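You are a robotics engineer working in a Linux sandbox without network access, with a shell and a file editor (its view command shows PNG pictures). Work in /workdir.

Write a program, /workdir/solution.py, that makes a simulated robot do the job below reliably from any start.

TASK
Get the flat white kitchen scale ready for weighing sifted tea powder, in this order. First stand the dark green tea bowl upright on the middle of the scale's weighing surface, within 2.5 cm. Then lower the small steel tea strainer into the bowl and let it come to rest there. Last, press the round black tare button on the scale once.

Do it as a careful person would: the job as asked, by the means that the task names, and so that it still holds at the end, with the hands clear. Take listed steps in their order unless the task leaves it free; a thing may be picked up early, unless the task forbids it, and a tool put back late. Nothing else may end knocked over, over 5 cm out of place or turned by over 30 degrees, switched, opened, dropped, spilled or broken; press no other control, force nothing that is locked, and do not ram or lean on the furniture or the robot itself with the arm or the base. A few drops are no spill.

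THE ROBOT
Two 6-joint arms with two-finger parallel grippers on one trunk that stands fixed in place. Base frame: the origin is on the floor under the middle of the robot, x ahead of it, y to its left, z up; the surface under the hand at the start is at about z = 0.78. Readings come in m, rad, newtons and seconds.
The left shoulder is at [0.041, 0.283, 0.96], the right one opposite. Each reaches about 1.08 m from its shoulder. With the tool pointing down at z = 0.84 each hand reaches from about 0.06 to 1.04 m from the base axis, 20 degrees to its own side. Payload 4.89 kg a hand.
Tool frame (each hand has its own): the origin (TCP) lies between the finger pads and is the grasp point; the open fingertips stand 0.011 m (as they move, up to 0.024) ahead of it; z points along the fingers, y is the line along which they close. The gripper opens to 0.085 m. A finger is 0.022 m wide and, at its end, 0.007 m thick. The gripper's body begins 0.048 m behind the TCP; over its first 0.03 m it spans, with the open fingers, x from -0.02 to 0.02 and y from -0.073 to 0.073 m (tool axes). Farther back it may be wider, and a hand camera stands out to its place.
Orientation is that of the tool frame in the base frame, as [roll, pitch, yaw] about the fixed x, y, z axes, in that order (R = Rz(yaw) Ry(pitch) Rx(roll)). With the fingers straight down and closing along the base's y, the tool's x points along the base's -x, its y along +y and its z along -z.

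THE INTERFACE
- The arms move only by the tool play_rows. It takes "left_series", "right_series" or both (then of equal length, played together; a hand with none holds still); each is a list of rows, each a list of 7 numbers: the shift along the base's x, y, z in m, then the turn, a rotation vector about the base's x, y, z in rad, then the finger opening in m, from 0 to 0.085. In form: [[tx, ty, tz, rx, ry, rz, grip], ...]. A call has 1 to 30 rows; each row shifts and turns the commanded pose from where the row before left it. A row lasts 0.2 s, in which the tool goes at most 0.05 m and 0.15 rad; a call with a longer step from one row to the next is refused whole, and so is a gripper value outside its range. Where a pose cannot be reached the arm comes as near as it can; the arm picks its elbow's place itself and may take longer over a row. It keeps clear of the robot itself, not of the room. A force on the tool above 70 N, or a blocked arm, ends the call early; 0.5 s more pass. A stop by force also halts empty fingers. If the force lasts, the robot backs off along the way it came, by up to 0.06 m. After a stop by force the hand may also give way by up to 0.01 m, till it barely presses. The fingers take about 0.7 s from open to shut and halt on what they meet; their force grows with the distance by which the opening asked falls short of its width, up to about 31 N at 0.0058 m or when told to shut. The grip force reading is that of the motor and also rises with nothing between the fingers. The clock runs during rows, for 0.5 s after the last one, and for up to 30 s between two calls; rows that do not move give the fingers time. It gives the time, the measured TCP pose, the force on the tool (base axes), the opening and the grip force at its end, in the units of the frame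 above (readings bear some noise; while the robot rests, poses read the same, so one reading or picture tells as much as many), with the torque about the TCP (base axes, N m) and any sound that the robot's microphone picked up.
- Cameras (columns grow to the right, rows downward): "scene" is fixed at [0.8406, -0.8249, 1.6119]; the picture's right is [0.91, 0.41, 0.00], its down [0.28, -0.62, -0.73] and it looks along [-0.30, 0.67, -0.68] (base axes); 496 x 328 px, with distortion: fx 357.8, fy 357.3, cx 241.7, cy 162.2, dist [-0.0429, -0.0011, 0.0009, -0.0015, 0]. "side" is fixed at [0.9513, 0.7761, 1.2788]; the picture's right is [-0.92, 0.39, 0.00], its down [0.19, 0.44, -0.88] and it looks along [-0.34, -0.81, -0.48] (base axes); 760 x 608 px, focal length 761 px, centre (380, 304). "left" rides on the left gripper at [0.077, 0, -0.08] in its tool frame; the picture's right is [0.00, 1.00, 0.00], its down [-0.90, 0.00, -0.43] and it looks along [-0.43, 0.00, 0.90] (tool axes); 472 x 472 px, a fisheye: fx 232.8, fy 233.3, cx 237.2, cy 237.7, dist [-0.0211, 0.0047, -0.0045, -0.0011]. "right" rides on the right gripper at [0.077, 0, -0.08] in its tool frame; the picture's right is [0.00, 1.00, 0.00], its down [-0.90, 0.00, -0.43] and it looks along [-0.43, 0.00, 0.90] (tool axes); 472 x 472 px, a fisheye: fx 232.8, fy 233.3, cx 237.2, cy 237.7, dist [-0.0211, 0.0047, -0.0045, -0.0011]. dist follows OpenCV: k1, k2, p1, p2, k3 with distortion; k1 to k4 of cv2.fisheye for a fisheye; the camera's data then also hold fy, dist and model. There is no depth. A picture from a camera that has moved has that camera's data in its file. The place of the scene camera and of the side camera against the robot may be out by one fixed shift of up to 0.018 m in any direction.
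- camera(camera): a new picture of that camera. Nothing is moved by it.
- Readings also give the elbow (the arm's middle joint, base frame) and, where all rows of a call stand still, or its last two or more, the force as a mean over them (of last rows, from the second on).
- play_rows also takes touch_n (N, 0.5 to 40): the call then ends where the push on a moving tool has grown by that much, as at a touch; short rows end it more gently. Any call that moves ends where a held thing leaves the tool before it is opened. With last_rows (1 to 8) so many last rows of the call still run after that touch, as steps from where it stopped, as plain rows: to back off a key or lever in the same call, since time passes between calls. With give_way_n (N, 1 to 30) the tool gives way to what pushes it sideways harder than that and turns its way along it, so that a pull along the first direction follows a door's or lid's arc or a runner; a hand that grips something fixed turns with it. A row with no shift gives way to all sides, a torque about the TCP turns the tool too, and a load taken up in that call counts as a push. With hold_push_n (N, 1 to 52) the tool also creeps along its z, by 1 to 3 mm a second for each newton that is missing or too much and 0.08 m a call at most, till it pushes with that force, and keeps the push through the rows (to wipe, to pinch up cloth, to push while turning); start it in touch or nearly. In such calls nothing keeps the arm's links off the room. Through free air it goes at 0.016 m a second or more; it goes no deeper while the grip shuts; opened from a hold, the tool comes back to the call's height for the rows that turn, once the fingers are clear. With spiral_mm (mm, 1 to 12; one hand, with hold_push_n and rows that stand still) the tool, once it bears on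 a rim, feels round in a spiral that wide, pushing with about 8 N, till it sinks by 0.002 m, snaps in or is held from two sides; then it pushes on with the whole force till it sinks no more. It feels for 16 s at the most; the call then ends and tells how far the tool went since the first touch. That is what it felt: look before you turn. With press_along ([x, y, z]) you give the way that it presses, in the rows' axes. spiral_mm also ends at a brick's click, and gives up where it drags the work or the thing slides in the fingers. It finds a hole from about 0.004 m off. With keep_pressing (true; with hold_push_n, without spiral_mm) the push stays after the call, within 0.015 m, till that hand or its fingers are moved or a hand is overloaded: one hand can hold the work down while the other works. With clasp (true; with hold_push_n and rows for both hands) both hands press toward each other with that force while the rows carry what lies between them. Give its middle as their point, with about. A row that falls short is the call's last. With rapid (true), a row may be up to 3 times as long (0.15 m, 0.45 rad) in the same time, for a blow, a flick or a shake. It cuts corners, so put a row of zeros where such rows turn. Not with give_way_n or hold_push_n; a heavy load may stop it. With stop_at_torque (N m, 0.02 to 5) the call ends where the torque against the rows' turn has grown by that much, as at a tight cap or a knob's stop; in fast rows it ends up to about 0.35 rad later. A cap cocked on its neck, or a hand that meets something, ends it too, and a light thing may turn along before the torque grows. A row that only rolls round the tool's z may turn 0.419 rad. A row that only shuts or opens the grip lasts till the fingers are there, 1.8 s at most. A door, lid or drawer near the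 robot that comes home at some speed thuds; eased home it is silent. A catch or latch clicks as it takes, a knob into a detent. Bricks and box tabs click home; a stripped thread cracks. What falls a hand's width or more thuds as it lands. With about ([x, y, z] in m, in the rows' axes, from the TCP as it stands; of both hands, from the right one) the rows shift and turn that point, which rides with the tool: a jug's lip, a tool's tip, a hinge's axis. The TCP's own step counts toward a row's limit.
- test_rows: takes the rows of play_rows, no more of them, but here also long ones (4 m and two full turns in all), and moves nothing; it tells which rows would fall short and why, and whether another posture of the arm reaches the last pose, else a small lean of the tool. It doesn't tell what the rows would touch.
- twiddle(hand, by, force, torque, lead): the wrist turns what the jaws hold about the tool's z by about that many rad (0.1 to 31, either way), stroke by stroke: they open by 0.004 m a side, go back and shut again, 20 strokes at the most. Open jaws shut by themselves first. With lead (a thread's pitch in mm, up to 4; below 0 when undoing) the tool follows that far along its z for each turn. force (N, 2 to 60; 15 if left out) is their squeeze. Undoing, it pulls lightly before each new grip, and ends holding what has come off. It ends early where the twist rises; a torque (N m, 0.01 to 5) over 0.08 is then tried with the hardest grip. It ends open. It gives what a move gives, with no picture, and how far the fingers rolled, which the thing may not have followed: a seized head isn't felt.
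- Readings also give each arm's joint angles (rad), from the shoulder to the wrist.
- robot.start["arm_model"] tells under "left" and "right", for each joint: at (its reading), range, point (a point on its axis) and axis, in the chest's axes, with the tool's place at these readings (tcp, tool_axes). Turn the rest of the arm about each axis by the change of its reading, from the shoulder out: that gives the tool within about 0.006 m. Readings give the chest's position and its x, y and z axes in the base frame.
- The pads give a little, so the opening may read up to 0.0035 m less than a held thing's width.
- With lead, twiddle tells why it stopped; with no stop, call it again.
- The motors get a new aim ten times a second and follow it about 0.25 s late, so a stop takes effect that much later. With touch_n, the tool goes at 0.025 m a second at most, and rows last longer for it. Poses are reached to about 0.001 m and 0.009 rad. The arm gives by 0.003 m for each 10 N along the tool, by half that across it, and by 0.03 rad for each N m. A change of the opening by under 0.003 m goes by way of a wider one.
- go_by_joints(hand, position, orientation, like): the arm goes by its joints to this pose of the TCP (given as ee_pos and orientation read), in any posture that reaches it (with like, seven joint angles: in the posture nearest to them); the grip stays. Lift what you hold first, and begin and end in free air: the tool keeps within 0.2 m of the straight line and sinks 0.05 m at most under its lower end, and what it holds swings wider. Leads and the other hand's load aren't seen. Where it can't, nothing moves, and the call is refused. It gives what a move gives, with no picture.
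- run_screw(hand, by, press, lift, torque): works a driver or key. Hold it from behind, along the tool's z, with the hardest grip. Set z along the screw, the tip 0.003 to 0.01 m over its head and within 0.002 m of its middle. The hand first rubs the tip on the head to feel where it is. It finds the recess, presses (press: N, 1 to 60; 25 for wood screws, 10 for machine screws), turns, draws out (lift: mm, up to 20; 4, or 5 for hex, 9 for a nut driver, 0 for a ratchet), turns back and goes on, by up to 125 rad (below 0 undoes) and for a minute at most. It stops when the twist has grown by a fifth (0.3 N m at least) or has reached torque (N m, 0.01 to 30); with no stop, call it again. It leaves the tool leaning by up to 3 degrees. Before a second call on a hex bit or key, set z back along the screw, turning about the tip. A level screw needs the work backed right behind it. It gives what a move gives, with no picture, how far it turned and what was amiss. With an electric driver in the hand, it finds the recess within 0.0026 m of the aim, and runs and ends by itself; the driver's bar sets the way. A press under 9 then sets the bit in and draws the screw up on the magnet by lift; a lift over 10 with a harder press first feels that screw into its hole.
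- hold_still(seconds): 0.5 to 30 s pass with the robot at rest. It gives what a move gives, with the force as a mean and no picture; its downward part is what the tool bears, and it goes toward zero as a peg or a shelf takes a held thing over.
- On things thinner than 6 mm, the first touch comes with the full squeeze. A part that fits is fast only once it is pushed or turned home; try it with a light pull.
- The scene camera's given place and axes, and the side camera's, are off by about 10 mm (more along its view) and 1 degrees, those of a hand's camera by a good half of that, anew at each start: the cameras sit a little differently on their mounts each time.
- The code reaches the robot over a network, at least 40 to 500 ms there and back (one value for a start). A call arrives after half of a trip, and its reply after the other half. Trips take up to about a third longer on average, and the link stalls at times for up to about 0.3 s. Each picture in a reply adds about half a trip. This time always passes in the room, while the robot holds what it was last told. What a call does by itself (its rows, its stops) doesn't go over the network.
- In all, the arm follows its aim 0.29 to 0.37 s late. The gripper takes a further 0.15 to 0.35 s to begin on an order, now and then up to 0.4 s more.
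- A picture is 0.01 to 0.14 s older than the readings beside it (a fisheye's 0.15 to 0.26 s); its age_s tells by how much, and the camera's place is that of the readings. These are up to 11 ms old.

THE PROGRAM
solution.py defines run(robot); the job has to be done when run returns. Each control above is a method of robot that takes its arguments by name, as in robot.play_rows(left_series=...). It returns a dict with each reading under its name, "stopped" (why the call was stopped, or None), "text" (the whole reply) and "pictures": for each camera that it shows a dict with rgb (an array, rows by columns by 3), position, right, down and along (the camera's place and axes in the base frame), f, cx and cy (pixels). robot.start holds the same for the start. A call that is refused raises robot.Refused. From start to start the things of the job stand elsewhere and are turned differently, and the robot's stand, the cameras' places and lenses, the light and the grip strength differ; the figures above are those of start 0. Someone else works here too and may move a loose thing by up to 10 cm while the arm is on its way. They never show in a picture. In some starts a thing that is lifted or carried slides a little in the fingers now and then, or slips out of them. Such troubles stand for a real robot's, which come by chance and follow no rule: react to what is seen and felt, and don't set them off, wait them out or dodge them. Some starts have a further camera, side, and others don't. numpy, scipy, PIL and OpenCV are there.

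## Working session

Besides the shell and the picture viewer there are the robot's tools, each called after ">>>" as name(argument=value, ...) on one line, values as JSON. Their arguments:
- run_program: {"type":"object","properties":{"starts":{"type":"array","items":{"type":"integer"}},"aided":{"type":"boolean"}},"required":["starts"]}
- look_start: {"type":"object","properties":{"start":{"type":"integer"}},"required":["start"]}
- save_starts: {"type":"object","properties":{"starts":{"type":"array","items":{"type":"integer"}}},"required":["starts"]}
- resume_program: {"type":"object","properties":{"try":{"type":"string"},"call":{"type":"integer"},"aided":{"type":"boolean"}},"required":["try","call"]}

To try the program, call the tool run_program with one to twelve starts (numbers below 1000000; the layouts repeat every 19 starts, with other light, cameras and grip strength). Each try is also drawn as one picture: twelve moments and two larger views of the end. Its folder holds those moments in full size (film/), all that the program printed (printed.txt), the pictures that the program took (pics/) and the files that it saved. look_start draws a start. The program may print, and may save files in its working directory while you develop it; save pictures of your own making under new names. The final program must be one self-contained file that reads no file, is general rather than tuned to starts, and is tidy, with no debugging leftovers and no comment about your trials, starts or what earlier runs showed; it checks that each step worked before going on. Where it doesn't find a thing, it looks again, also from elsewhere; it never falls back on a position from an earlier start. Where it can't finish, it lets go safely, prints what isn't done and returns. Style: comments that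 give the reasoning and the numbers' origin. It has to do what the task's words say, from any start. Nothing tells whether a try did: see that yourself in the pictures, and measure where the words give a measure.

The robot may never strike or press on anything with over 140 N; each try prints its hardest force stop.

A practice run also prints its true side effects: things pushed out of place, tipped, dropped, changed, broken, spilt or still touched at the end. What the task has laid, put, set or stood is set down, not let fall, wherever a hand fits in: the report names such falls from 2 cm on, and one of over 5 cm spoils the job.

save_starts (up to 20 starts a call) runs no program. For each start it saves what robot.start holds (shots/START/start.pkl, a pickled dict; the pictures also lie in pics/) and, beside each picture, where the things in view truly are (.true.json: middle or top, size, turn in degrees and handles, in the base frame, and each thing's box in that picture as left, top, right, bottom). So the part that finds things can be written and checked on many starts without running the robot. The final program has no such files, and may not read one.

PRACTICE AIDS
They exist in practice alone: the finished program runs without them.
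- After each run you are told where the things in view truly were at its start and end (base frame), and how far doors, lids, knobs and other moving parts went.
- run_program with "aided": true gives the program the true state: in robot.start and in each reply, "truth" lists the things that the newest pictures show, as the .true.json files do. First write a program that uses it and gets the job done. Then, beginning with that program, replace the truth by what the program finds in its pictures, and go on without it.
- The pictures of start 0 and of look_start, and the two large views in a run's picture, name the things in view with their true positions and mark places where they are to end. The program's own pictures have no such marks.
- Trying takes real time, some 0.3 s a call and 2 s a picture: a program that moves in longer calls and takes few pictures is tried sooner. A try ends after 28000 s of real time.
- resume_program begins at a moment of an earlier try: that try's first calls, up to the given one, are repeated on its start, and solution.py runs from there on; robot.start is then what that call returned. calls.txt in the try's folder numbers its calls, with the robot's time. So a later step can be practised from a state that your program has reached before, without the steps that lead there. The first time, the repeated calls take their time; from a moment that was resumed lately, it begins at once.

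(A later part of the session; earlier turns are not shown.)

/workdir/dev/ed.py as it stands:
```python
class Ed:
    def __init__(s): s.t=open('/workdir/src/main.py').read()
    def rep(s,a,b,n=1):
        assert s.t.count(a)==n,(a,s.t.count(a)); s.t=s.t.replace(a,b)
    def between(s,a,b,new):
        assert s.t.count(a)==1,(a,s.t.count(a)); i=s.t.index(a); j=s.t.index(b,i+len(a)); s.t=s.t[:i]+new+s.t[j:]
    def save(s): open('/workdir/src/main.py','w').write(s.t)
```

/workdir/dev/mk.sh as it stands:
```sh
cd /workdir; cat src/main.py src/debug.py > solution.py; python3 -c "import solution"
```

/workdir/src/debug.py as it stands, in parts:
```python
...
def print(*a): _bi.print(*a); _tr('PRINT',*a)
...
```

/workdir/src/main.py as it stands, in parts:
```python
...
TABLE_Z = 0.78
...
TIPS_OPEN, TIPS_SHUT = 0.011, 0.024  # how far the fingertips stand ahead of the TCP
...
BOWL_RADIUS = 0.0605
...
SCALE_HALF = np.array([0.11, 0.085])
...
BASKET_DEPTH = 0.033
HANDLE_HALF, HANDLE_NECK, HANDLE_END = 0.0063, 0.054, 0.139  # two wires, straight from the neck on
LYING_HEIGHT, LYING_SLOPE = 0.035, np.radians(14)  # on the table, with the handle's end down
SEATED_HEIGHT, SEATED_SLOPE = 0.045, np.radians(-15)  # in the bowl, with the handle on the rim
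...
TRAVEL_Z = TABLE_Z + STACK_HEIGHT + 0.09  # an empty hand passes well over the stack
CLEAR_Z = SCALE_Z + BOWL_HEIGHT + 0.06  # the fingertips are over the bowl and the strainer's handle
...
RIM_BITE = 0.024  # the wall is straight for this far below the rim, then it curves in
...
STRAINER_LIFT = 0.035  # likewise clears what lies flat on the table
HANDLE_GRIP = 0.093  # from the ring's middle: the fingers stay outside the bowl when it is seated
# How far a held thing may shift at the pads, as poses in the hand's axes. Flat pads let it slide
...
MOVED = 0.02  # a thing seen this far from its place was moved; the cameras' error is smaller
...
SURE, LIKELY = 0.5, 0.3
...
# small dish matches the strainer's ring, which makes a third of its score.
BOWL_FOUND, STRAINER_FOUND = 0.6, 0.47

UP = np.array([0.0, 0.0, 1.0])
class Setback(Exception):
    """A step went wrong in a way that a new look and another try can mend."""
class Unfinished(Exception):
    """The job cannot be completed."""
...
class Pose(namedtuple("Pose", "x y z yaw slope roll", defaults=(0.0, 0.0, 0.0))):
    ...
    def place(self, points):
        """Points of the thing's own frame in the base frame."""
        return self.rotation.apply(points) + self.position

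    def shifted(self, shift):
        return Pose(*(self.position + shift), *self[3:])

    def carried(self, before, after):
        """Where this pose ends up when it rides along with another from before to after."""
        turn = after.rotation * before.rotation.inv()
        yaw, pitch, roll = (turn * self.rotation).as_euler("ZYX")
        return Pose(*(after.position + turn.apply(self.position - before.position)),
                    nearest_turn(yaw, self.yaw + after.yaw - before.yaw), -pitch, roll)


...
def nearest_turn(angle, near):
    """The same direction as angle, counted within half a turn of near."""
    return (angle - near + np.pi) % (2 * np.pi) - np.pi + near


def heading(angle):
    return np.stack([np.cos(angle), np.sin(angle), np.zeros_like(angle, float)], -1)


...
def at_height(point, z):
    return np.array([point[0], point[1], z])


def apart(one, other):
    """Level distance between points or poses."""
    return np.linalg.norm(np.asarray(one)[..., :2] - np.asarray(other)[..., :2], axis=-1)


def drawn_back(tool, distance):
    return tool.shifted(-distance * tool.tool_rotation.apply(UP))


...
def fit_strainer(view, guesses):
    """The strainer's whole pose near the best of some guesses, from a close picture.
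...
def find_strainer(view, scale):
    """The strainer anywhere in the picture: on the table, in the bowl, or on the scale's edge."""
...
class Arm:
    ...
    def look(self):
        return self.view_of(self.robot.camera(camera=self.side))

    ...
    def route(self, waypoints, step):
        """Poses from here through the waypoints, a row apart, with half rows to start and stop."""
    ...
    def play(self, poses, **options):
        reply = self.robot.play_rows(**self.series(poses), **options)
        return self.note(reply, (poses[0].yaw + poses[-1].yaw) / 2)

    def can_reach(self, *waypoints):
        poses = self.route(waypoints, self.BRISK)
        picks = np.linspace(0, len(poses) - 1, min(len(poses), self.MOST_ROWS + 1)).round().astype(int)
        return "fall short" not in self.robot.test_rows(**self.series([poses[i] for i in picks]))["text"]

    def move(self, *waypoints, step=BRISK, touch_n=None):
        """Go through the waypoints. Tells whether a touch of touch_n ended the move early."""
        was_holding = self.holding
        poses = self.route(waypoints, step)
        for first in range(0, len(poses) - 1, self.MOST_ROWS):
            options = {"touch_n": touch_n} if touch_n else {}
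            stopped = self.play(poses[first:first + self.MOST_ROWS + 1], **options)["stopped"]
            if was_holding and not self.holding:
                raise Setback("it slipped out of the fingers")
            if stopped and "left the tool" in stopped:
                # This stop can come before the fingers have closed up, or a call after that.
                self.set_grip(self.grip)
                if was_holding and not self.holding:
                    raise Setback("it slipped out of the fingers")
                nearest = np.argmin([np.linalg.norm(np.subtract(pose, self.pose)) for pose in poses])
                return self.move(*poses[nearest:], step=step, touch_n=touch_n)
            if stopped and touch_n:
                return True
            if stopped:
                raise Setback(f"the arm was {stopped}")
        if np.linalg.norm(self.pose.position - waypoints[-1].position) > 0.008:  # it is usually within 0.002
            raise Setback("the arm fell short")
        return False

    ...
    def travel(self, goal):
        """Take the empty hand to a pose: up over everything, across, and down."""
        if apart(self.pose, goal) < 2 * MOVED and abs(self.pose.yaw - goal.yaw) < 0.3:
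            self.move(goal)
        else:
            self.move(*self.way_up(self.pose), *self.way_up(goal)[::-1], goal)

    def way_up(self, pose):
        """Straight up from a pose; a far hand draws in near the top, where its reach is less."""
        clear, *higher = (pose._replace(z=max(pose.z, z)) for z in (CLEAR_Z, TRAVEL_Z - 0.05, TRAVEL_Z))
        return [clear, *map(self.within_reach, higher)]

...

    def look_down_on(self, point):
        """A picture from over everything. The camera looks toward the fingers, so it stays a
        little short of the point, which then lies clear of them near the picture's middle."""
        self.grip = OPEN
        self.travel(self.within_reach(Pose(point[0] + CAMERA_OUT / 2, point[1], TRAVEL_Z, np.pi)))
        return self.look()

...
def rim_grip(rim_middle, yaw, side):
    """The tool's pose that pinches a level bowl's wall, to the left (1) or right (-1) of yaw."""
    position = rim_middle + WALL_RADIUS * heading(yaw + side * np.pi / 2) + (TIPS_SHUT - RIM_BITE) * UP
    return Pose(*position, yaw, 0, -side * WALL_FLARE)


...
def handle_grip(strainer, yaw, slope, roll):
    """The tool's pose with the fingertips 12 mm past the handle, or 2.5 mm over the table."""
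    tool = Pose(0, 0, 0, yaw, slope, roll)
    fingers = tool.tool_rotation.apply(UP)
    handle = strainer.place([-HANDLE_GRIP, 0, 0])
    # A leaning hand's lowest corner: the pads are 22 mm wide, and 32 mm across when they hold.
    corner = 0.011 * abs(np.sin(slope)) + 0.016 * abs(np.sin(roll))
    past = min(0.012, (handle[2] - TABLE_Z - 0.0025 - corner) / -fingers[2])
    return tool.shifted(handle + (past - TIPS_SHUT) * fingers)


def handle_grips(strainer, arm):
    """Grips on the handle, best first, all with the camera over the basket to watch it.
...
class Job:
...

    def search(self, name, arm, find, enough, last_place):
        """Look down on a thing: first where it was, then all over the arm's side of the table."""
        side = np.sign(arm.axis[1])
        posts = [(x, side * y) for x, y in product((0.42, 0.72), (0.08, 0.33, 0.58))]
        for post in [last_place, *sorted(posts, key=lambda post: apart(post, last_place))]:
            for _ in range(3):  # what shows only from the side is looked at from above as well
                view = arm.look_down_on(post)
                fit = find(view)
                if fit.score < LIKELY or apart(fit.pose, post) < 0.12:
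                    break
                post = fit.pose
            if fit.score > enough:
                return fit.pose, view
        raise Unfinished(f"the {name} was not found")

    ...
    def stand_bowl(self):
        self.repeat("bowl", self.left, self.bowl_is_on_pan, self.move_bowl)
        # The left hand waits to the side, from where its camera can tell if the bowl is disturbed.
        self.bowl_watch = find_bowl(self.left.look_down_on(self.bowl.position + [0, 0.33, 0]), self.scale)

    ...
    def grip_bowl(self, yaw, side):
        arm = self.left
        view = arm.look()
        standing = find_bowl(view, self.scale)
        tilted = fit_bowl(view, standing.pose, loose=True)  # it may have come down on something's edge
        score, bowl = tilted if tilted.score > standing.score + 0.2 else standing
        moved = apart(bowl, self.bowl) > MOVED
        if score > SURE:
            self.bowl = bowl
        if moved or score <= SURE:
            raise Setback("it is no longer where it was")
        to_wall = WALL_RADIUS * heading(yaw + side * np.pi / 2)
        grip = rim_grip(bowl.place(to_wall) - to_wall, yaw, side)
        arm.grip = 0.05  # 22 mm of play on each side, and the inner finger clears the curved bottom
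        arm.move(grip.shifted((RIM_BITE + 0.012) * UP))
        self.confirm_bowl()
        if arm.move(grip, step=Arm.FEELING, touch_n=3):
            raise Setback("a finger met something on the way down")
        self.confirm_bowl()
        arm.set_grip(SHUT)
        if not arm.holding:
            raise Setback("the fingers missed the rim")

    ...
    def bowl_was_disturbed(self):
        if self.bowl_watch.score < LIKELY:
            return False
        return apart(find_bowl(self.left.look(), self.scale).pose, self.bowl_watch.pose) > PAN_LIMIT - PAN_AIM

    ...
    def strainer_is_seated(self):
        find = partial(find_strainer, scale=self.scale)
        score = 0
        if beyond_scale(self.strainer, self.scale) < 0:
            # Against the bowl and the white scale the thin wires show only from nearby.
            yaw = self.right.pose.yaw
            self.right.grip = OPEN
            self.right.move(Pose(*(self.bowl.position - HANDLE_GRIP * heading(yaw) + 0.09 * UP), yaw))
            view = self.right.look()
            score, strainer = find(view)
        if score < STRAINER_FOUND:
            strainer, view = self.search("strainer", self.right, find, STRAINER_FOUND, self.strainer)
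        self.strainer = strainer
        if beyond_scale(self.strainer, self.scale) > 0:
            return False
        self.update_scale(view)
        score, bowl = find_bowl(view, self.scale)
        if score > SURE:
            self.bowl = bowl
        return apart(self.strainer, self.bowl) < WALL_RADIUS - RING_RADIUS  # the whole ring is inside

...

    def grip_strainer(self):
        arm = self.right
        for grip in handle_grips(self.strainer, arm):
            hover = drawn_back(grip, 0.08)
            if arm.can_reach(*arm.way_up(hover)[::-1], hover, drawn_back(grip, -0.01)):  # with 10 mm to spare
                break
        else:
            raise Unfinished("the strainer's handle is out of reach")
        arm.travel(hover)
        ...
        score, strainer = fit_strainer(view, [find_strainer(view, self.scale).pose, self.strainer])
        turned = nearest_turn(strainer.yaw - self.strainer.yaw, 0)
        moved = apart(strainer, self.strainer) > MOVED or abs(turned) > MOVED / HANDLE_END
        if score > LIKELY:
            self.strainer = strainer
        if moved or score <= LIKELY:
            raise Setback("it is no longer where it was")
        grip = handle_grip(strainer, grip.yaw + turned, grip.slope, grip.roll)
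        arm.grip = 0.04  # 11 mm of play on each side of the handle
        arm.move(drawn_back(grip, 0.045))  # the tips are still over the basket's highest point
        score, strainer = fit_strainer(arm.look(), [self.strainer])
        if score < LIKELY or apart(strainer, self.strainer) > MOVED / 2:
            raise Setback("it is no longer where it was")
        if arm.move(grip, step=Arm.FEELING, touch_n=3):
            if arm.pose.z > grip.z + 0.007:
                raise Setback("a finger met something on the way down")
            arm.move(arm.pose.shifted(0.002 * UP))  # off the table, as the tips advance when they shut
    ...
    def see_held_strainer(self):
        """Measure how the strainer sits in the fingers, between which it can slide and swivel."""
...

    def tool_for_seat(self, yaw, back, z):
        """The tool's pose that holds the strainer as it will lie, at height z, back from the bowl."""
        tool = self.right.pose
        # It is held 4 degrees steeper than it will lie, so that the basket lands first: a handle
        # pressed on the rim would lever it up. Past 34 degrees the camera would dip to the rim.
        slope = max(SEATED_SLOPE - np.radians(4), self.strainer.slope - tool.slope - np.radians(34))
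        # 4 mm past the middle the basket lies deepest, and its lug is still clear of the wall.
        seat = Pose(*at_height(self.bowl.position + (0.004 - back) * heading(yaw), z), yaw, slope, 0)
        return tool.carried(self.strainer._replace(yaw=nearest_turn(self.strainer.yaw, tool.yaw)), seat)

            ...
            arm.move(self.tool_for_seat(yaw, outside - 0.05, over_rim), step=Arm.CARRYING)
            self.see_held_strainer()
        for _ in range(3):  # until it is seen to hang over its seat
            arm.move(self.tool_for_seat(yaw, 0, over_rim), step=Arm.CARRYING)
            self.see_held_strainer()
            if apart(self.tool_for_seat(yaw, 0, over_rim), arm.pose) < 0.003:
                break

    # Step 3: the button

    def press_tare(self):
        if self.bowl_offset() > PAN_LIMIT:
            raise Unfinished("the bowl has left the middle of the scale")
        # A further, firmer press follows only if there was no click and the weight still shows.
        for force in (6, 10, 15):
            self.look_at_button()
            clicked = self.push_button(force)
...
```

View /workdir/runs/010_start3/film.png

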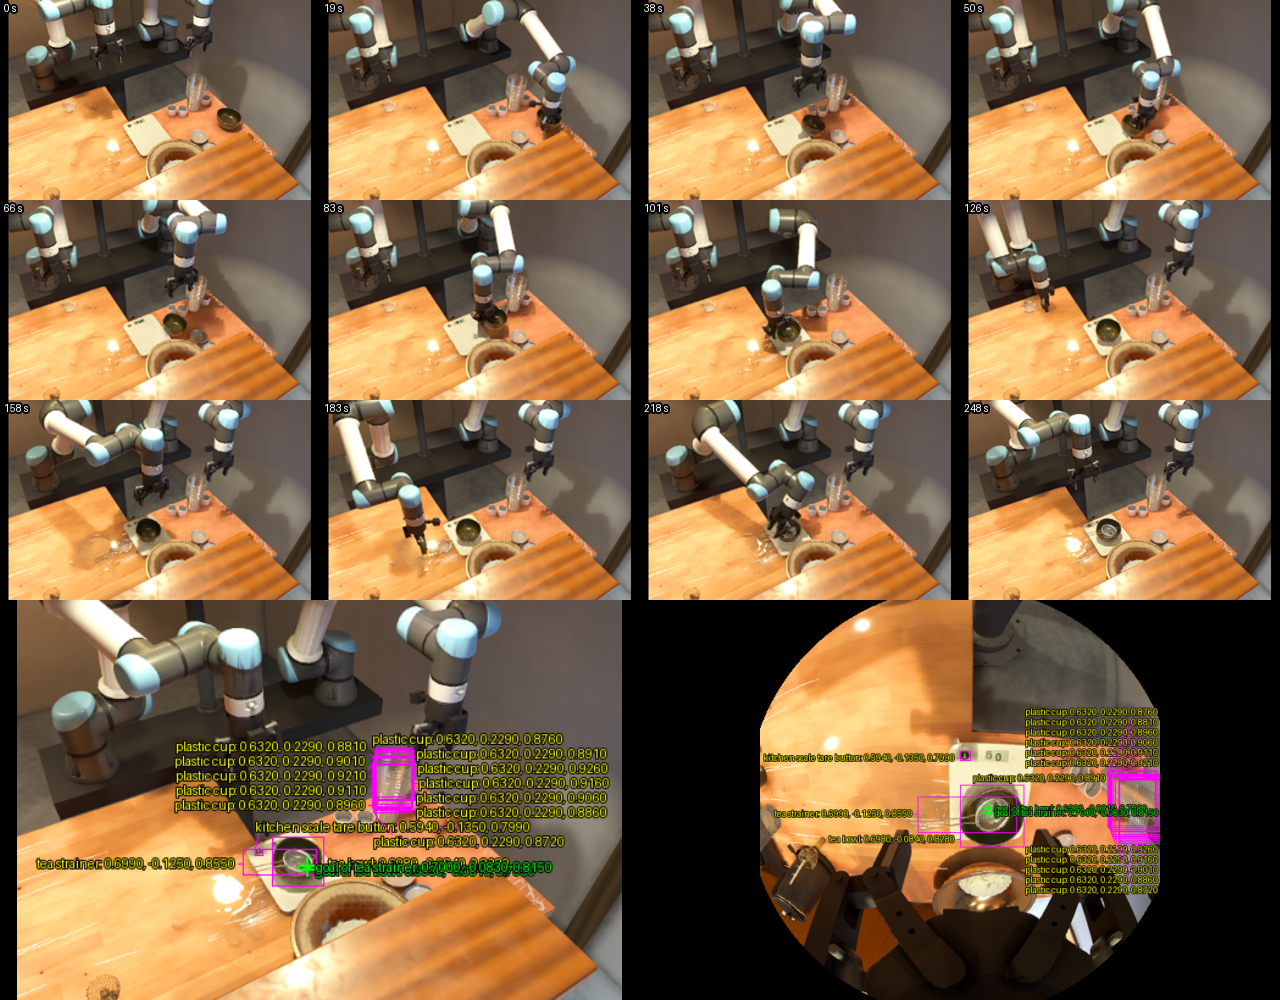

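```bash
cd /workdir && python3 - <<'E'
import sys; sys.path.insert(0,'dev')
from ed import Ed
e=Ed()
e.rep('''HANDLE_GRIP = 0.093  # from the ring's middle: the fingers stay outside the bowl when it is seated''',
'''# From the ring's middle. The handle is highest over the table next to the ring, and this is as near
# as leaves the fingers 10 mm outside the bowl when the strainer is seated.
HANDLE_GRIP = 0.08''')
e.rep('''with the fingertips 12 mm past the handle, or 2.5 mm over the table''','''with the fingertips 9 mm past the handle, and 2.5 mm over the table at least''')
e.rep('past = min(0.012,','past = min(0.009,')
e.rep('''        if np.linalg.norm(self.pose.position - waypoints[-1].position) > 0.008:  # it is usually within 0.002
            raise Setback("the arm fell short")
''','''        # Rows count from the commanded pose, so an arm that was bent by a load needs a second go.
        if np.linalg.norm(self.pose.position - waypoints[-1].position) > 0.004:
            self.play(self.route(waypoints[-1:], step), **options)
        if np.linalg.norm(self.pose.position - waypoints[-1].position) > 0.008:  # it is usually within 0.002
            raise Setback("the arm fell short")
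''')
e.rep('''        for first in range(0, len(poses) - 1, self.MOST_ROWS):
            options = {"touch_n": touch_n} if touch_n else {}
''','''        options = {"touch_n": touch_n} if touch_n else {}
        for first in range(0, len(poses) - 1, self.MOST_ROWS):
''')
e.rep('''        grip = rim_grip(bowl.place(to_wall) - to_wall, yaw, side)
''','''        grip = rim_grip(bowl.place(to_wall) - to_wall, yaw, side)
        grip = grip._replace(z=max(grip.z, TABLE_Z + TIPS_SHUT + 0.012))  # on the low side of a tilted bowl
''')
e.rep('''        arm.move(grip.shifted((RIM_BITE + 0.012) * UP))''','''        arm.move(grip._replace(z=max(grip.z, bowl.z) + TIPS_SHUT + 0.012))''')
e.rep('''    def look_down_on(self, point):
        """A picture from over everything. The camera''','''    def look_down_on(self, point, z=TRAVEL_Z):
        """A picture from above. The camera''')
e.rep('''point[1], TRAVEL_Z, np.pi)))''','''point[1], z, np.pi)))''')
e.between('''    def search(self, name, arm, find, enough, last_place):''','''        raise Unfinished(f"the {name} was not found")''','''    def search(self, name, arm, find, enough, last_place, nearer_z=None):
        """Look down on a thing: first where it was, then all over the arm's side of the table.

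        A doubtful fit close to where it was is also looked at from the height nearer_z.
        """
        side = np.sign(arm.axis[1])
        posts = [(x, side * y) for x, y in product((0.42, 0.72), (0.08, 0.33, 0.58))]
        for post in [last_place, *sorted(posts, key=lambda post: apart(post, last_place))]:
            for _ in range(3):  # what shows only from the side is looked at from above as well
                view = arm.look_down_on(post)
                fit = find(view)
                if fit.score < LIKELY or apart(fit.pose, post) < 0.12 or fit.pose.y * side < -0.1:
                    break
                post = fit.pose
            if nearer_z and LIKELY < fit.score < enough and apart(fit.pose, last_place) < 0.15:
                view = arm.look_down_on(fit.pose, nearer_z)
                fit = find(view)
            if fit.score > enough:
                return fit.pose, view
''')
e.rep('''self.search("strainer", self.right, find, STRAINER_FOUND, self.strainer)''','''self.search("strainer", self.right, find, STRAINER_FOUND, self.strainer, CLEAR_Z + 0.03)''')
e.rep('BOWL_FOUND, STRAINER_FOUND = 0.6, 0.47','BOWL_FOUND, STRAINER_FOUND = 0.6, 0.5')
e.between('''    def grip_strainer(self):''','''        arm.grip = 0.04  #''','''    def hover_over_handle(self):
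        """Follow the strainer until it is seen to lie where the hand aims. Returns the grip."""
        arm = self.right
        for _ in range(4):
            for grip in handle_grips(self.strainer, arm):
                hover = drawn_back(grip, 0.08)
                if arm.can_reach(*arm.way_up(hover)[::-1], hover, drawn_back(grip, -0.01)):  # 10 mm to spare
                    break
            else:
                raise Unfinished("the strainer's handle is out of reach")
            arm.travel(hover)
            view = arm.look()
            score, strainer = fit_strainer(view, [find_strainer(view, self.scale).pose, self.strainer])
            if score < LIKELY:
                break
            aimed, self.strainer = self.strainer, strainer
            turned = nearest_turn(strainer.yaw - aimed.yaw, 0)
            if apart(strainer, aimed) < MOVED and abs(turned) < MOVED / HANDLE_END:
                return handle_grip(strainer, grip.yaw + turned, grip.slope, grip.roll)
            if score < STRAINER_FOUND:
                self.strainer = aimed
                break
        raise Setback("it is no longer where it was")

    def grip_strainer(self):
        arm = self.right
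        grip = self.hover_over_handle()
''')
e.between('''    def tool_for_seat(self, yaw, back, z):''','''    # Step 3''','''    def tool_for_ring(self, place, yaw):
        """The tool's pose that holds the ring over the rim's height at a place, sloped as it will lie."""
        tool = self.right.pose
        # It is held 4 degrees steeper than it will lie, so that the basket lands first: a handle
        # pressed on the rim would lever it up. Past 34 degrees the camera would dip to the rim.
        slope = max(SEATED_SLOPE - np.radians(4), self.strainer.slope - tool.slope - np.radians(34))
        wanted = Pose(*at_height(place, self.bowl.z + BASKET_DEPTH + 0.02), yaw, slope, 0)
        return tool.carried(self.strainer._replace(yaw=nearest_turn(self.strainer.yaw, tool.yaw)), wanted)

    def bring_strainer_near(self, lengthwise):
        """Take it low over the table to the scale's near corner, and close round that corner up to
        the bowl. It passes 6 cm from the button, which it must not hit if it slips."""
        arm = self.right
        corner = self.scale._replace(yaw=lengthwise).place([*(-SCALE_HALF - [0.09, 0.05]), 0])
        entry = heading(lengthwise + np.radians(60))
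        raised = arm.pose.shifted(max(0, TABLE_Z + LYING_HEIGHT + STRAINER_LIFT - self.strainer.z) * UP)
        for yaw in lengthwise + np.radians([45, 55, 70, 90]):  # the handle trails as far as the wrist allows
            at_corner = raised._replace(**dict(zip("xy", corner - HANDLE_GRIP * heading(yaw))), yaw=yaw)
            beside = self.tool_for_ring(self.bowl.position - 2 * BOWL_RADIUS * entry, yaw)
            if arm.can_reach(at_corner._replace(yaw=yaw - 0.1), beside._replace(yaw=yaw - 0.1)):
                break
        arm.move(raised, at_corner, step=Arm.CARRYING)
        if self.bowl_was_disturbed():
            print("The bowl has been moved; it is put back first.")
            self.stand_bowl()
        self.see_held_strainer()
        arm.move(self.tool_for_ring(self.bowl.position - 2 * BOWL_RADIUS * entry, yaw), step=Arm.CARRYING)
        self.see_held_strainer()

    def carry_strainer(self):
        """Hold it over its seat with the handle across the scale's right flank, clear of the button."""
        arm = self.right
        lengthwise = nearest_turn(2 * self.scale.yaw, 0) / 2  # the scale's axis, away from the robot
        if apart(self.strainer, self.bowl) > BOWL_RADIUS + HANDLE_END:
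            self.bring_strainer_near(lengthwise)
        yaw = lengthwise + np.pi / 2
        # 4 mm past the middle the basket lies deepest, and its lug is still clear of the wall.
        seat = self.bowl.position + 0.004 * heading(yaw)
        for _ in range(3):  # until it is seen to hang there
            arm.move(self.tool_for_ring(seat, yaw), step=Arm.CARRYING)
            self.see_held_strainer()
            if apart(self.strainer, seat) < 0.003:
                break

''')
e.save()
E
bash dev/mk.sh
```

```text
(no output)
```

>>> run_program(starts=[21,29,27,32,37], aided=true)

```text
start 21: the program ran to its end; ended at 107 s after 64 calls; force stops 0; side effects: none; picture: runs/011_start21/film.png
truly, at the start (base frame, m): tea bowl middle [0.926, 0.455, 0.81], turned -178.0 degrees; kitchen scale pan top [0.748, 0.02, 0.798], turned -90.0 degrees; tea strainer middle [0.378, -0.185, 0.804], turned 102.0 degrees; kitchen scale tare button middle [0.644, -0.035, 0.799], slid to -0.0 (shut 0.0, open 0.002); plastic cup middle [0.682, 0.329, 0.926], turned -90.0 degrees; plastic cup middle [0.682, 0.329, 0.921], turned -90.0 degrees; plastic cup middle [0.682, 0.329, 0.916], turned -90.0 degrees; plastic cup middle [0.682, 0.329, 0.911], turned -90.0 degrees; plastic cup middle [0.682, 0.329, 0.906], turned -90.0 degrees; plastic cup middle [0.682, 0.329, 0.901], turned -90.0 degrees; plastic cup middle [0.682, 0.329, 0.896], turned -90.0 degrees; plastic cup middle [0.682, 0.329, 0.891], turned -90.0 degrees; plastic cup middle [0.682, 0.329, 0.886], turned -90.0 degrees; plastic cup middle [0.682, 0.329, 0.881], turned -90.0 degrees; plastic cup middle [0.682, 0.329, 0.876], turned -90.0 degrees; plastic cup middle [0.682, 0.329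, 0.872], turned -90.0 degrees
truly, at the end (base frame, m): tea bowl middle [0.749, 0.019, 0.828], turned 178.0 degrees; kitchen scale pan top [0.748, 0.02, 0.798], turned -90.0 degrees; tea strainer middle [0.749, -0.021, 0.854], turned 91.0 degrees; kitchen scale tare button middle [0.644, -0.035, 0.799], slid to -0.0 (shut 0.0, open 0.002); plastic cup middle [0.682, 0.329, 0.926], turned -90.0 degrees; plastic cup middle [0.682, 0.329, 0.921], turned -90.0 degrees; plastic cup middle [0.682, 0.329, 0.916], turned -90.0 degrees; plastic cup middle [0.682, 0.329, 0.911], turned -90.0 degrees; plastic cup middle [0.682, 0.329, 0.906], turned -90.0 degrees; plastic cup middle [0.682, 0.329, 0.901], turned -90.0 degrees; plastic cup middle [0.682, 0.329, 0.896], turned -90.0 degrees; plastic cup middle [0.682, 0.329, 0.891], turned -90.0 degrees; plastic cup middle [0.682, 0.329, 0.886], turned -90.0 degrees; plastic cup middle [0.682, 0.329, 0.881], turned -90.0 degrees; plastic cup middle [0.682, 0.329, 0.876], turned -90.0 degrees; plastic cup middle [0.682, 0.329, 0.872], turned -90.0 degrees
truly, parts that move: kitchen scale tare button slides from 0 (shut) to 2 (open) mm: -0 at the start, -0 to -0 on the way, -0 at the end
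Done: the bowl stands 2 mm from the middle of the scale, the strainer rests in it, and tare is pressed.

start 29: the program ran to its end; ended at 106 s after 64 calls; force stops 0; side effects: none; picture: runs/011_start29/film.png
truly, at the start (base frame, m): tea bowl middle [0.888, 0.442, 0.81], turned 1.0 degrees; kitchen scale pan top [0.698, 0.02, 0.798], turned -90.0 degrees; tea strainer middle [0.317, -0.124, 0.804], turned 170.0 degrees; kitchen scale tare button middle [0.594, -0.035, 0.799], slid to -0.0 (shut 0.0, open 0.002); plastic cup middle [0.632, 0.329, 0.926], turned -90.0 degrees; plastic cup middle [0.632, 0.329, 0.921], turned -90.0 degrees; plastic cup middle [0.632, 0.329, 0.916], turned -90.0 degrees; plastic cup middle [0.632, 0.329, 0.911], turned -90.0 degrees; plastic cup middle [0.632, 0.329, 0.906], turned -90.0 degrees; plastic cup middle [0.632, 0.329, 0.901], turned -90.0 degrees; plastic cup middle [0.632, 0.329, 0.896], turned -90.0 degrees; plastic cup middle [0.632, 0.329, 0.891], turned -90.0 degrees; plastic cup middle [0.632, 0.329, 0.886], turned -90.0 degrees; plastic cup middle [0.632, 0.329, 0.881], turned -90.0 degrees; plastic cup middle [0.632, 0.329, 0.876], turned -90.0 degrees; plastic cup middle [0.632, 0.329, 0.872], turned -90.0 degrees
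truly, at the end (base frame, m): tea bowl middle [0.697, 0.019, 0.828], turned 0.0 degrees; kitchen scale pan top [0.698, 0.02, 0.798], turned -90.0 degrees; tea strainer middle [0.699, -0.024, 0.855], turned 90.0 degrees; kitchen scale tare button middle [0.594, -0.035, 0.799], slid to -0.0 (shut 0.0, open 0.002); plastic cup middle [0.632, 0.329, 0.926], turned -90.0 degrees; plastic cup middle [0.632, 0.329, 0.921], turned -90.0 degrees; plastic cup middle [0.632, 0.329, 0.916], turned -90.0 degrees; plastic cup middle [0.632, 0.329, 0.911], turned -90.0 degrees; plastic cup middle [0.632, 0.329, 0.906], turned -90.0 degrees; plastic cup middle [0.632, 0.329, 0.901], turned -90.0 degrees; plastic cup middle [0.632, 0.329, 0.896], turned -90.0 degrees; plastic cup middle [0.632, 0.329, 0.891], turned -90.0 degrees; plastic cup middle [0.632, 0.329, 0.886], turned -90.0 degrees; plastic cup middle [0.632, 0.329, 0.881], turned -90.0 degrees; plastic cup middle [0.632, 0.329, 0.876], turned -90.0 degrees; plastic cup middle [0.632, 0.329, 0.872], turned -90.0 degrees
truly, parts that move: kitchen scale tare button slides from 0 (shut) to 2 (open) mm: -0 at the start, -0 to -0 on the way, -0 at the end
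Done: the bowl stands 6 mm from the middle of the scale, the strainer rests in it, and tare is pressed.

start 27: the program ran to its end; ended at 108 s after 64 calls; force stops 0; side effects: none; picture: runs/011_start27/film.png
truly, at the start (base frame, m): tea bowl middle [0.829, 0.348, 0.81], turned 136.0 degrees; kitchen scale pan top [0.748, -0.03, 0.798], turned -90.0 degrees; tea strainer middle [0.352, -0.298, 0.804], turned -135.0 degrees; kitchen scale tare button middle [0.644, -0.085, 0.799], slid to -0.0 (shut 0.0, open 0.002); plastic cup middle [0.682, 0.279, 0.926], turned -90.0 degrees; plastic cup middle [0.682, 0.279, 0.921], turned -90.0 degrees; plastic cup middle [0.682, 0.279, 0.916], turned -90.0 degrees; plastic cup middle [0.682, 0.279, 0.911], turned -90.0 degrees; plastic cup middle [0.682, 0.279, 0.906], turned -90.0 degrees; plastic cup middle [0.682, 0.279, 0.901], turned -90.0 degrees; plastic cup middle [0.682, 0.279, 0.896], turned -90.0 degrees; plastic cup middle [0.682, 0.279, 0.891], turned -90.0 degrees; plastic cup middle [0.682, 0.279, 0.886], turned -90.0 degrees; plastic cup middle [0.682, 0.279, 0.881], turned -90.0 degrees; plastic cup middle [0.682, 0.279, 0.876], turned -90.0 degrees; plastic cup middle [0.682, 0.279, 0.872], turned -90.0 degrees
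truly, at the end (base frame, m): tea bowl middle [0.748, -0.031, 0.828], turned 93.0 degrees; kitchen scale pan top [0.748, -0.03, 0.798], turned -90.0 degrees; tea strainer middle [0.75, -0.07, 0.855], turned 91.0 degrees; kitchen scale tare button middle [0.644, -0.085, 0.799], slid to -0.0 (shut 0.0, open 0.002); plastic cup middle [0.682, 0.279, 0.926], turned -90.0 degrees; plastic cup middle [0.682, 0.279, 0.921], turned -90.0 degrees; plastic cup middle [0.682, 0.279, 0.916], turned -90.0 degrees; plastic cup middle [0.682, 0.279, 0.911], turned -90.0 degrees; plastic cup middle [0.682, 0.279, 0.906], turned -90.0 degrees; plastic cup middle [0.682, 0.279, 0.901], turned -90.0 degrees; plastic cup middle [0.682, 0.279, 0.896], turned -90.0 degrees; plastic cup middle [0.682, 0.279, 0.891], turned -90.0 degrees; plastic cup middle [0.682, 0.279, 0.886], turned -90.0 degrees; plastic cup middle [0.682, 0.279, 0.881], turned -90.0 degrees; plastic cup middle [0.682, 0.279, 0.876], turned -90.0 degrees; plastic cup middle [0.682, 0.279, 0.872], turned -90.0 degrees
truly, parts that move: kitchen scale tare button slides from 0 (shut) to 2 (open) mm: -0 at the start, -0 to -0 on the way, -0 at the end
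Done: the bowl stands 3 mm from the middle of the scale, the strainer rests in it, and tare is pressed.

start 32: the program ran to its end; ended at 120 s after 67 calls; force stops 0; side effects: none; picture: runs/011_start32/film.png
truly, at the start (base frame, m): tea bowl middle [0.876, 0.269, 0.81], turned 79.0 degrees; kitchen scale pan top [0.698, -0.08, 0.798], turned -90.0 degrees; tea strainer middle [0.291, -0.449, 0.804], turned -111.0 degrees; kitchen scale tare button middle [0.594, -0.135, 0.799], slid to -0.0 (shut 0.0, open 0.002); plastic cup middle [0.632, 0.229, 0.926], turned -90.0 degrees; plastic cup middle [0.632, 0.229, 0.921], turned -90.0 degrees; plastic cup middle [0.632, 0.229, 0.916], turned -90.0 degrees; plastic cup middle [0.632, 0.229, 0.911], turned -90.0 degrees; plastic cup middle [0.632, 0.229, 0.906], turned -90.0 degrees; plastic cup middle [0.632, 0.229, 0.901], turned -90.0 degrees; plastic cup middle [0.632, 0.229, 0.896], turned -90.0 degrees; plastic cup middle [0.632, 0.229, 0.891], turned -90.0 degrees; plastic cup middle [0.632, 0.229, 0.886], turned -90.0 degrees; plastic cup middle [0.632, 0.229, 0.881], turned -90.0 degrees; plastic cup middle [0.632, 0.229, 0.876], turned -90.0 degrees; plastic cup middle [0.632, 0.229, 0.872], turned -90.0 degrees
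truly, at the end (base frame, m): tea bowl middle [0.7, -0.083, 0.828], turned 79.0 degrees; kitchen scale pan top [0.698, -0.08, 0.798], turned -90.0 degrees; tea strainer middle [0.701, -0.124, 0.855], turned 90.0 degrees; kitchen scale tare button middle [0.594, -0.135, 0.799], slid to -0.0 (shut 0.0, open 0.002); plastic cup middle [0.632, 0.229, 0.926], turned -90.0 degrees; plastic cup middle [0.632, 0.229, 0.921], turned -90.0 degrees; plastic cup middle [0.632, 0.229, 0.916], turned -90.0 degrees; plastic cup middle [0.632, 0.229, 0.911], turned -90.0 degrees; plastic cup middle [0.632, 0.229, 0.906], turned -90.0 degrees; plastic cup middle [0.632, 0.229, 0.901], turned -90.0 degrees; plastic cup middle [0.632, 0.229, 0.896], turned -90.0 degrees; plastic cup middle [0.632, 0.229, 0.891], turned -90.0 degrees; plastic cup middle [0.632, 0.229, 0.886], turned -90.0 degrees; plastic cup middle [0.632, 0.229, 0.881], turned -90.0 degrees; plastic cup middle [0.632, 0.229, 0.876], turned -90.0 degrees; plastic cup middle [0.632, 0.229, 0.872], turned -90.0 degrees
truly, parts that move: kitchen scale tare button slides from 0 (shut) to 2 (open) mm: -0 at the start, -0 to -0 on the way, -0 at the end
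Done: the bowl stands 5 mm from the middle of the scale, the strainer rests in it, and tare is pressed.

start 37: the program ran to its end; ended at 172 s after 105 calls; force stops 0; side effects: none; picture: runs/011_start37/film.png
truly, at the start (base frame, m): tea bowl middle [0.841, 0.378, 0.81], turned 41.0 degrees; kitchen scale pan top [0.698, 0.02, 0.798], turned -90.0 degrees; tea strainer middle [0.315, -0.309, 0.804], turned 29.0 degrees; kitchen scale tare button middle [0.594, -0.035, 0.799], slid to -0.0 (shut 0.0, open 0.002); plastic cup middle [0.632, 0.329, 0.926], turned -90.0 degrees; plastic cup middle [0.632, 0.329, 0.921], turned -90.0 degrees; plastic cup middle [0.632, 0.329, 0.916], turned -90.0 degrees; plastic cup middle [0.632, 0.329, 0.911], turned -90.0 degrees; plastic cup middle [0.632, 0.329, 0.906], turned -90.0 degrees; plastic cup middle [0.632, 0.329, 0.901], turned -90.0 degrees; plastic cup middle [0.632, 0.329, 0.896], turned -90.0 degrees; plastic cup middle [0.632, 0.329, 0.891], turned -90.0 degrees; plastic cup middle [0.632, 0.329, 0.886], turned -90.0 degrees; plastic cup middle [0.632, 0.329, 0.881], turned -90.0 degrees; plastic cup middle [0.632, 0.329, 0.876], turned -90.0 degrees; plastic cup middle [0.632, 0.329, 0.872], turned -90.0 degrees
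truly, at the end (base frame, m): tea bowl middle [0.695, 0.021, 0.828], turned 22.0 degrees; kitchen scale pan top [0.698, 0.02, 0.798], turned -90.0 degrees; tea strainer middle [0.696, -0.022, 0.855], turned 90.0 degrees; kitchen scale tare button middle [0.594, -0.035, 0.799], slid to -0.0 (shut 0.0, open 0.002); plastic cup middle [0.632, 0.329, 0.926], turned -90.0 degrees; plastic cup middle [0.632, 0.329, 0.921], turned -90.0 degrees; plastic cup middle [0.632, 0.329, 0.916], turned -90.0 degrees; plastic cup middle [0.632, 0.329, 0.911], turned -90.0 degrees; plastic cup middle [0.632, 0.329, 0.906], turned -90.0 degrees; plastic cup middle [0.632, 0.329, 0.901], turned -90.0 degrees; plastic cup middle [0.632, 0.329, 0.896], turned -90.0 degrees; plastic cup middle [0.632, 0.329, 0.891], turned -90.0 degrees; plastic cup middle [0.632, 0.329, 0.886], turned -90.0 degrees; plastic cup middle [0.632, 0.329, 0.881], turned -90.0 degrees; plastic cup middle [0.632, 0.329, 0.876], turned -90.0 degrees; plastic cup middle [0.632, 0.329, 0.872], turned -90.0 degrees
truly, parts that move: kitchen scale tare button slides from 0 (shut) to 2 (open) mm: -0 at the start, -0 to -0 on the way, -0 at the end
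Trying the strainer again: it slipped out of the fingers.
Trying the strainer again: it slipped out of the fingers.
Done: the bowl stands 2 mm from the middle of the scale, the strainer rests in it, and tare is pressed.
```

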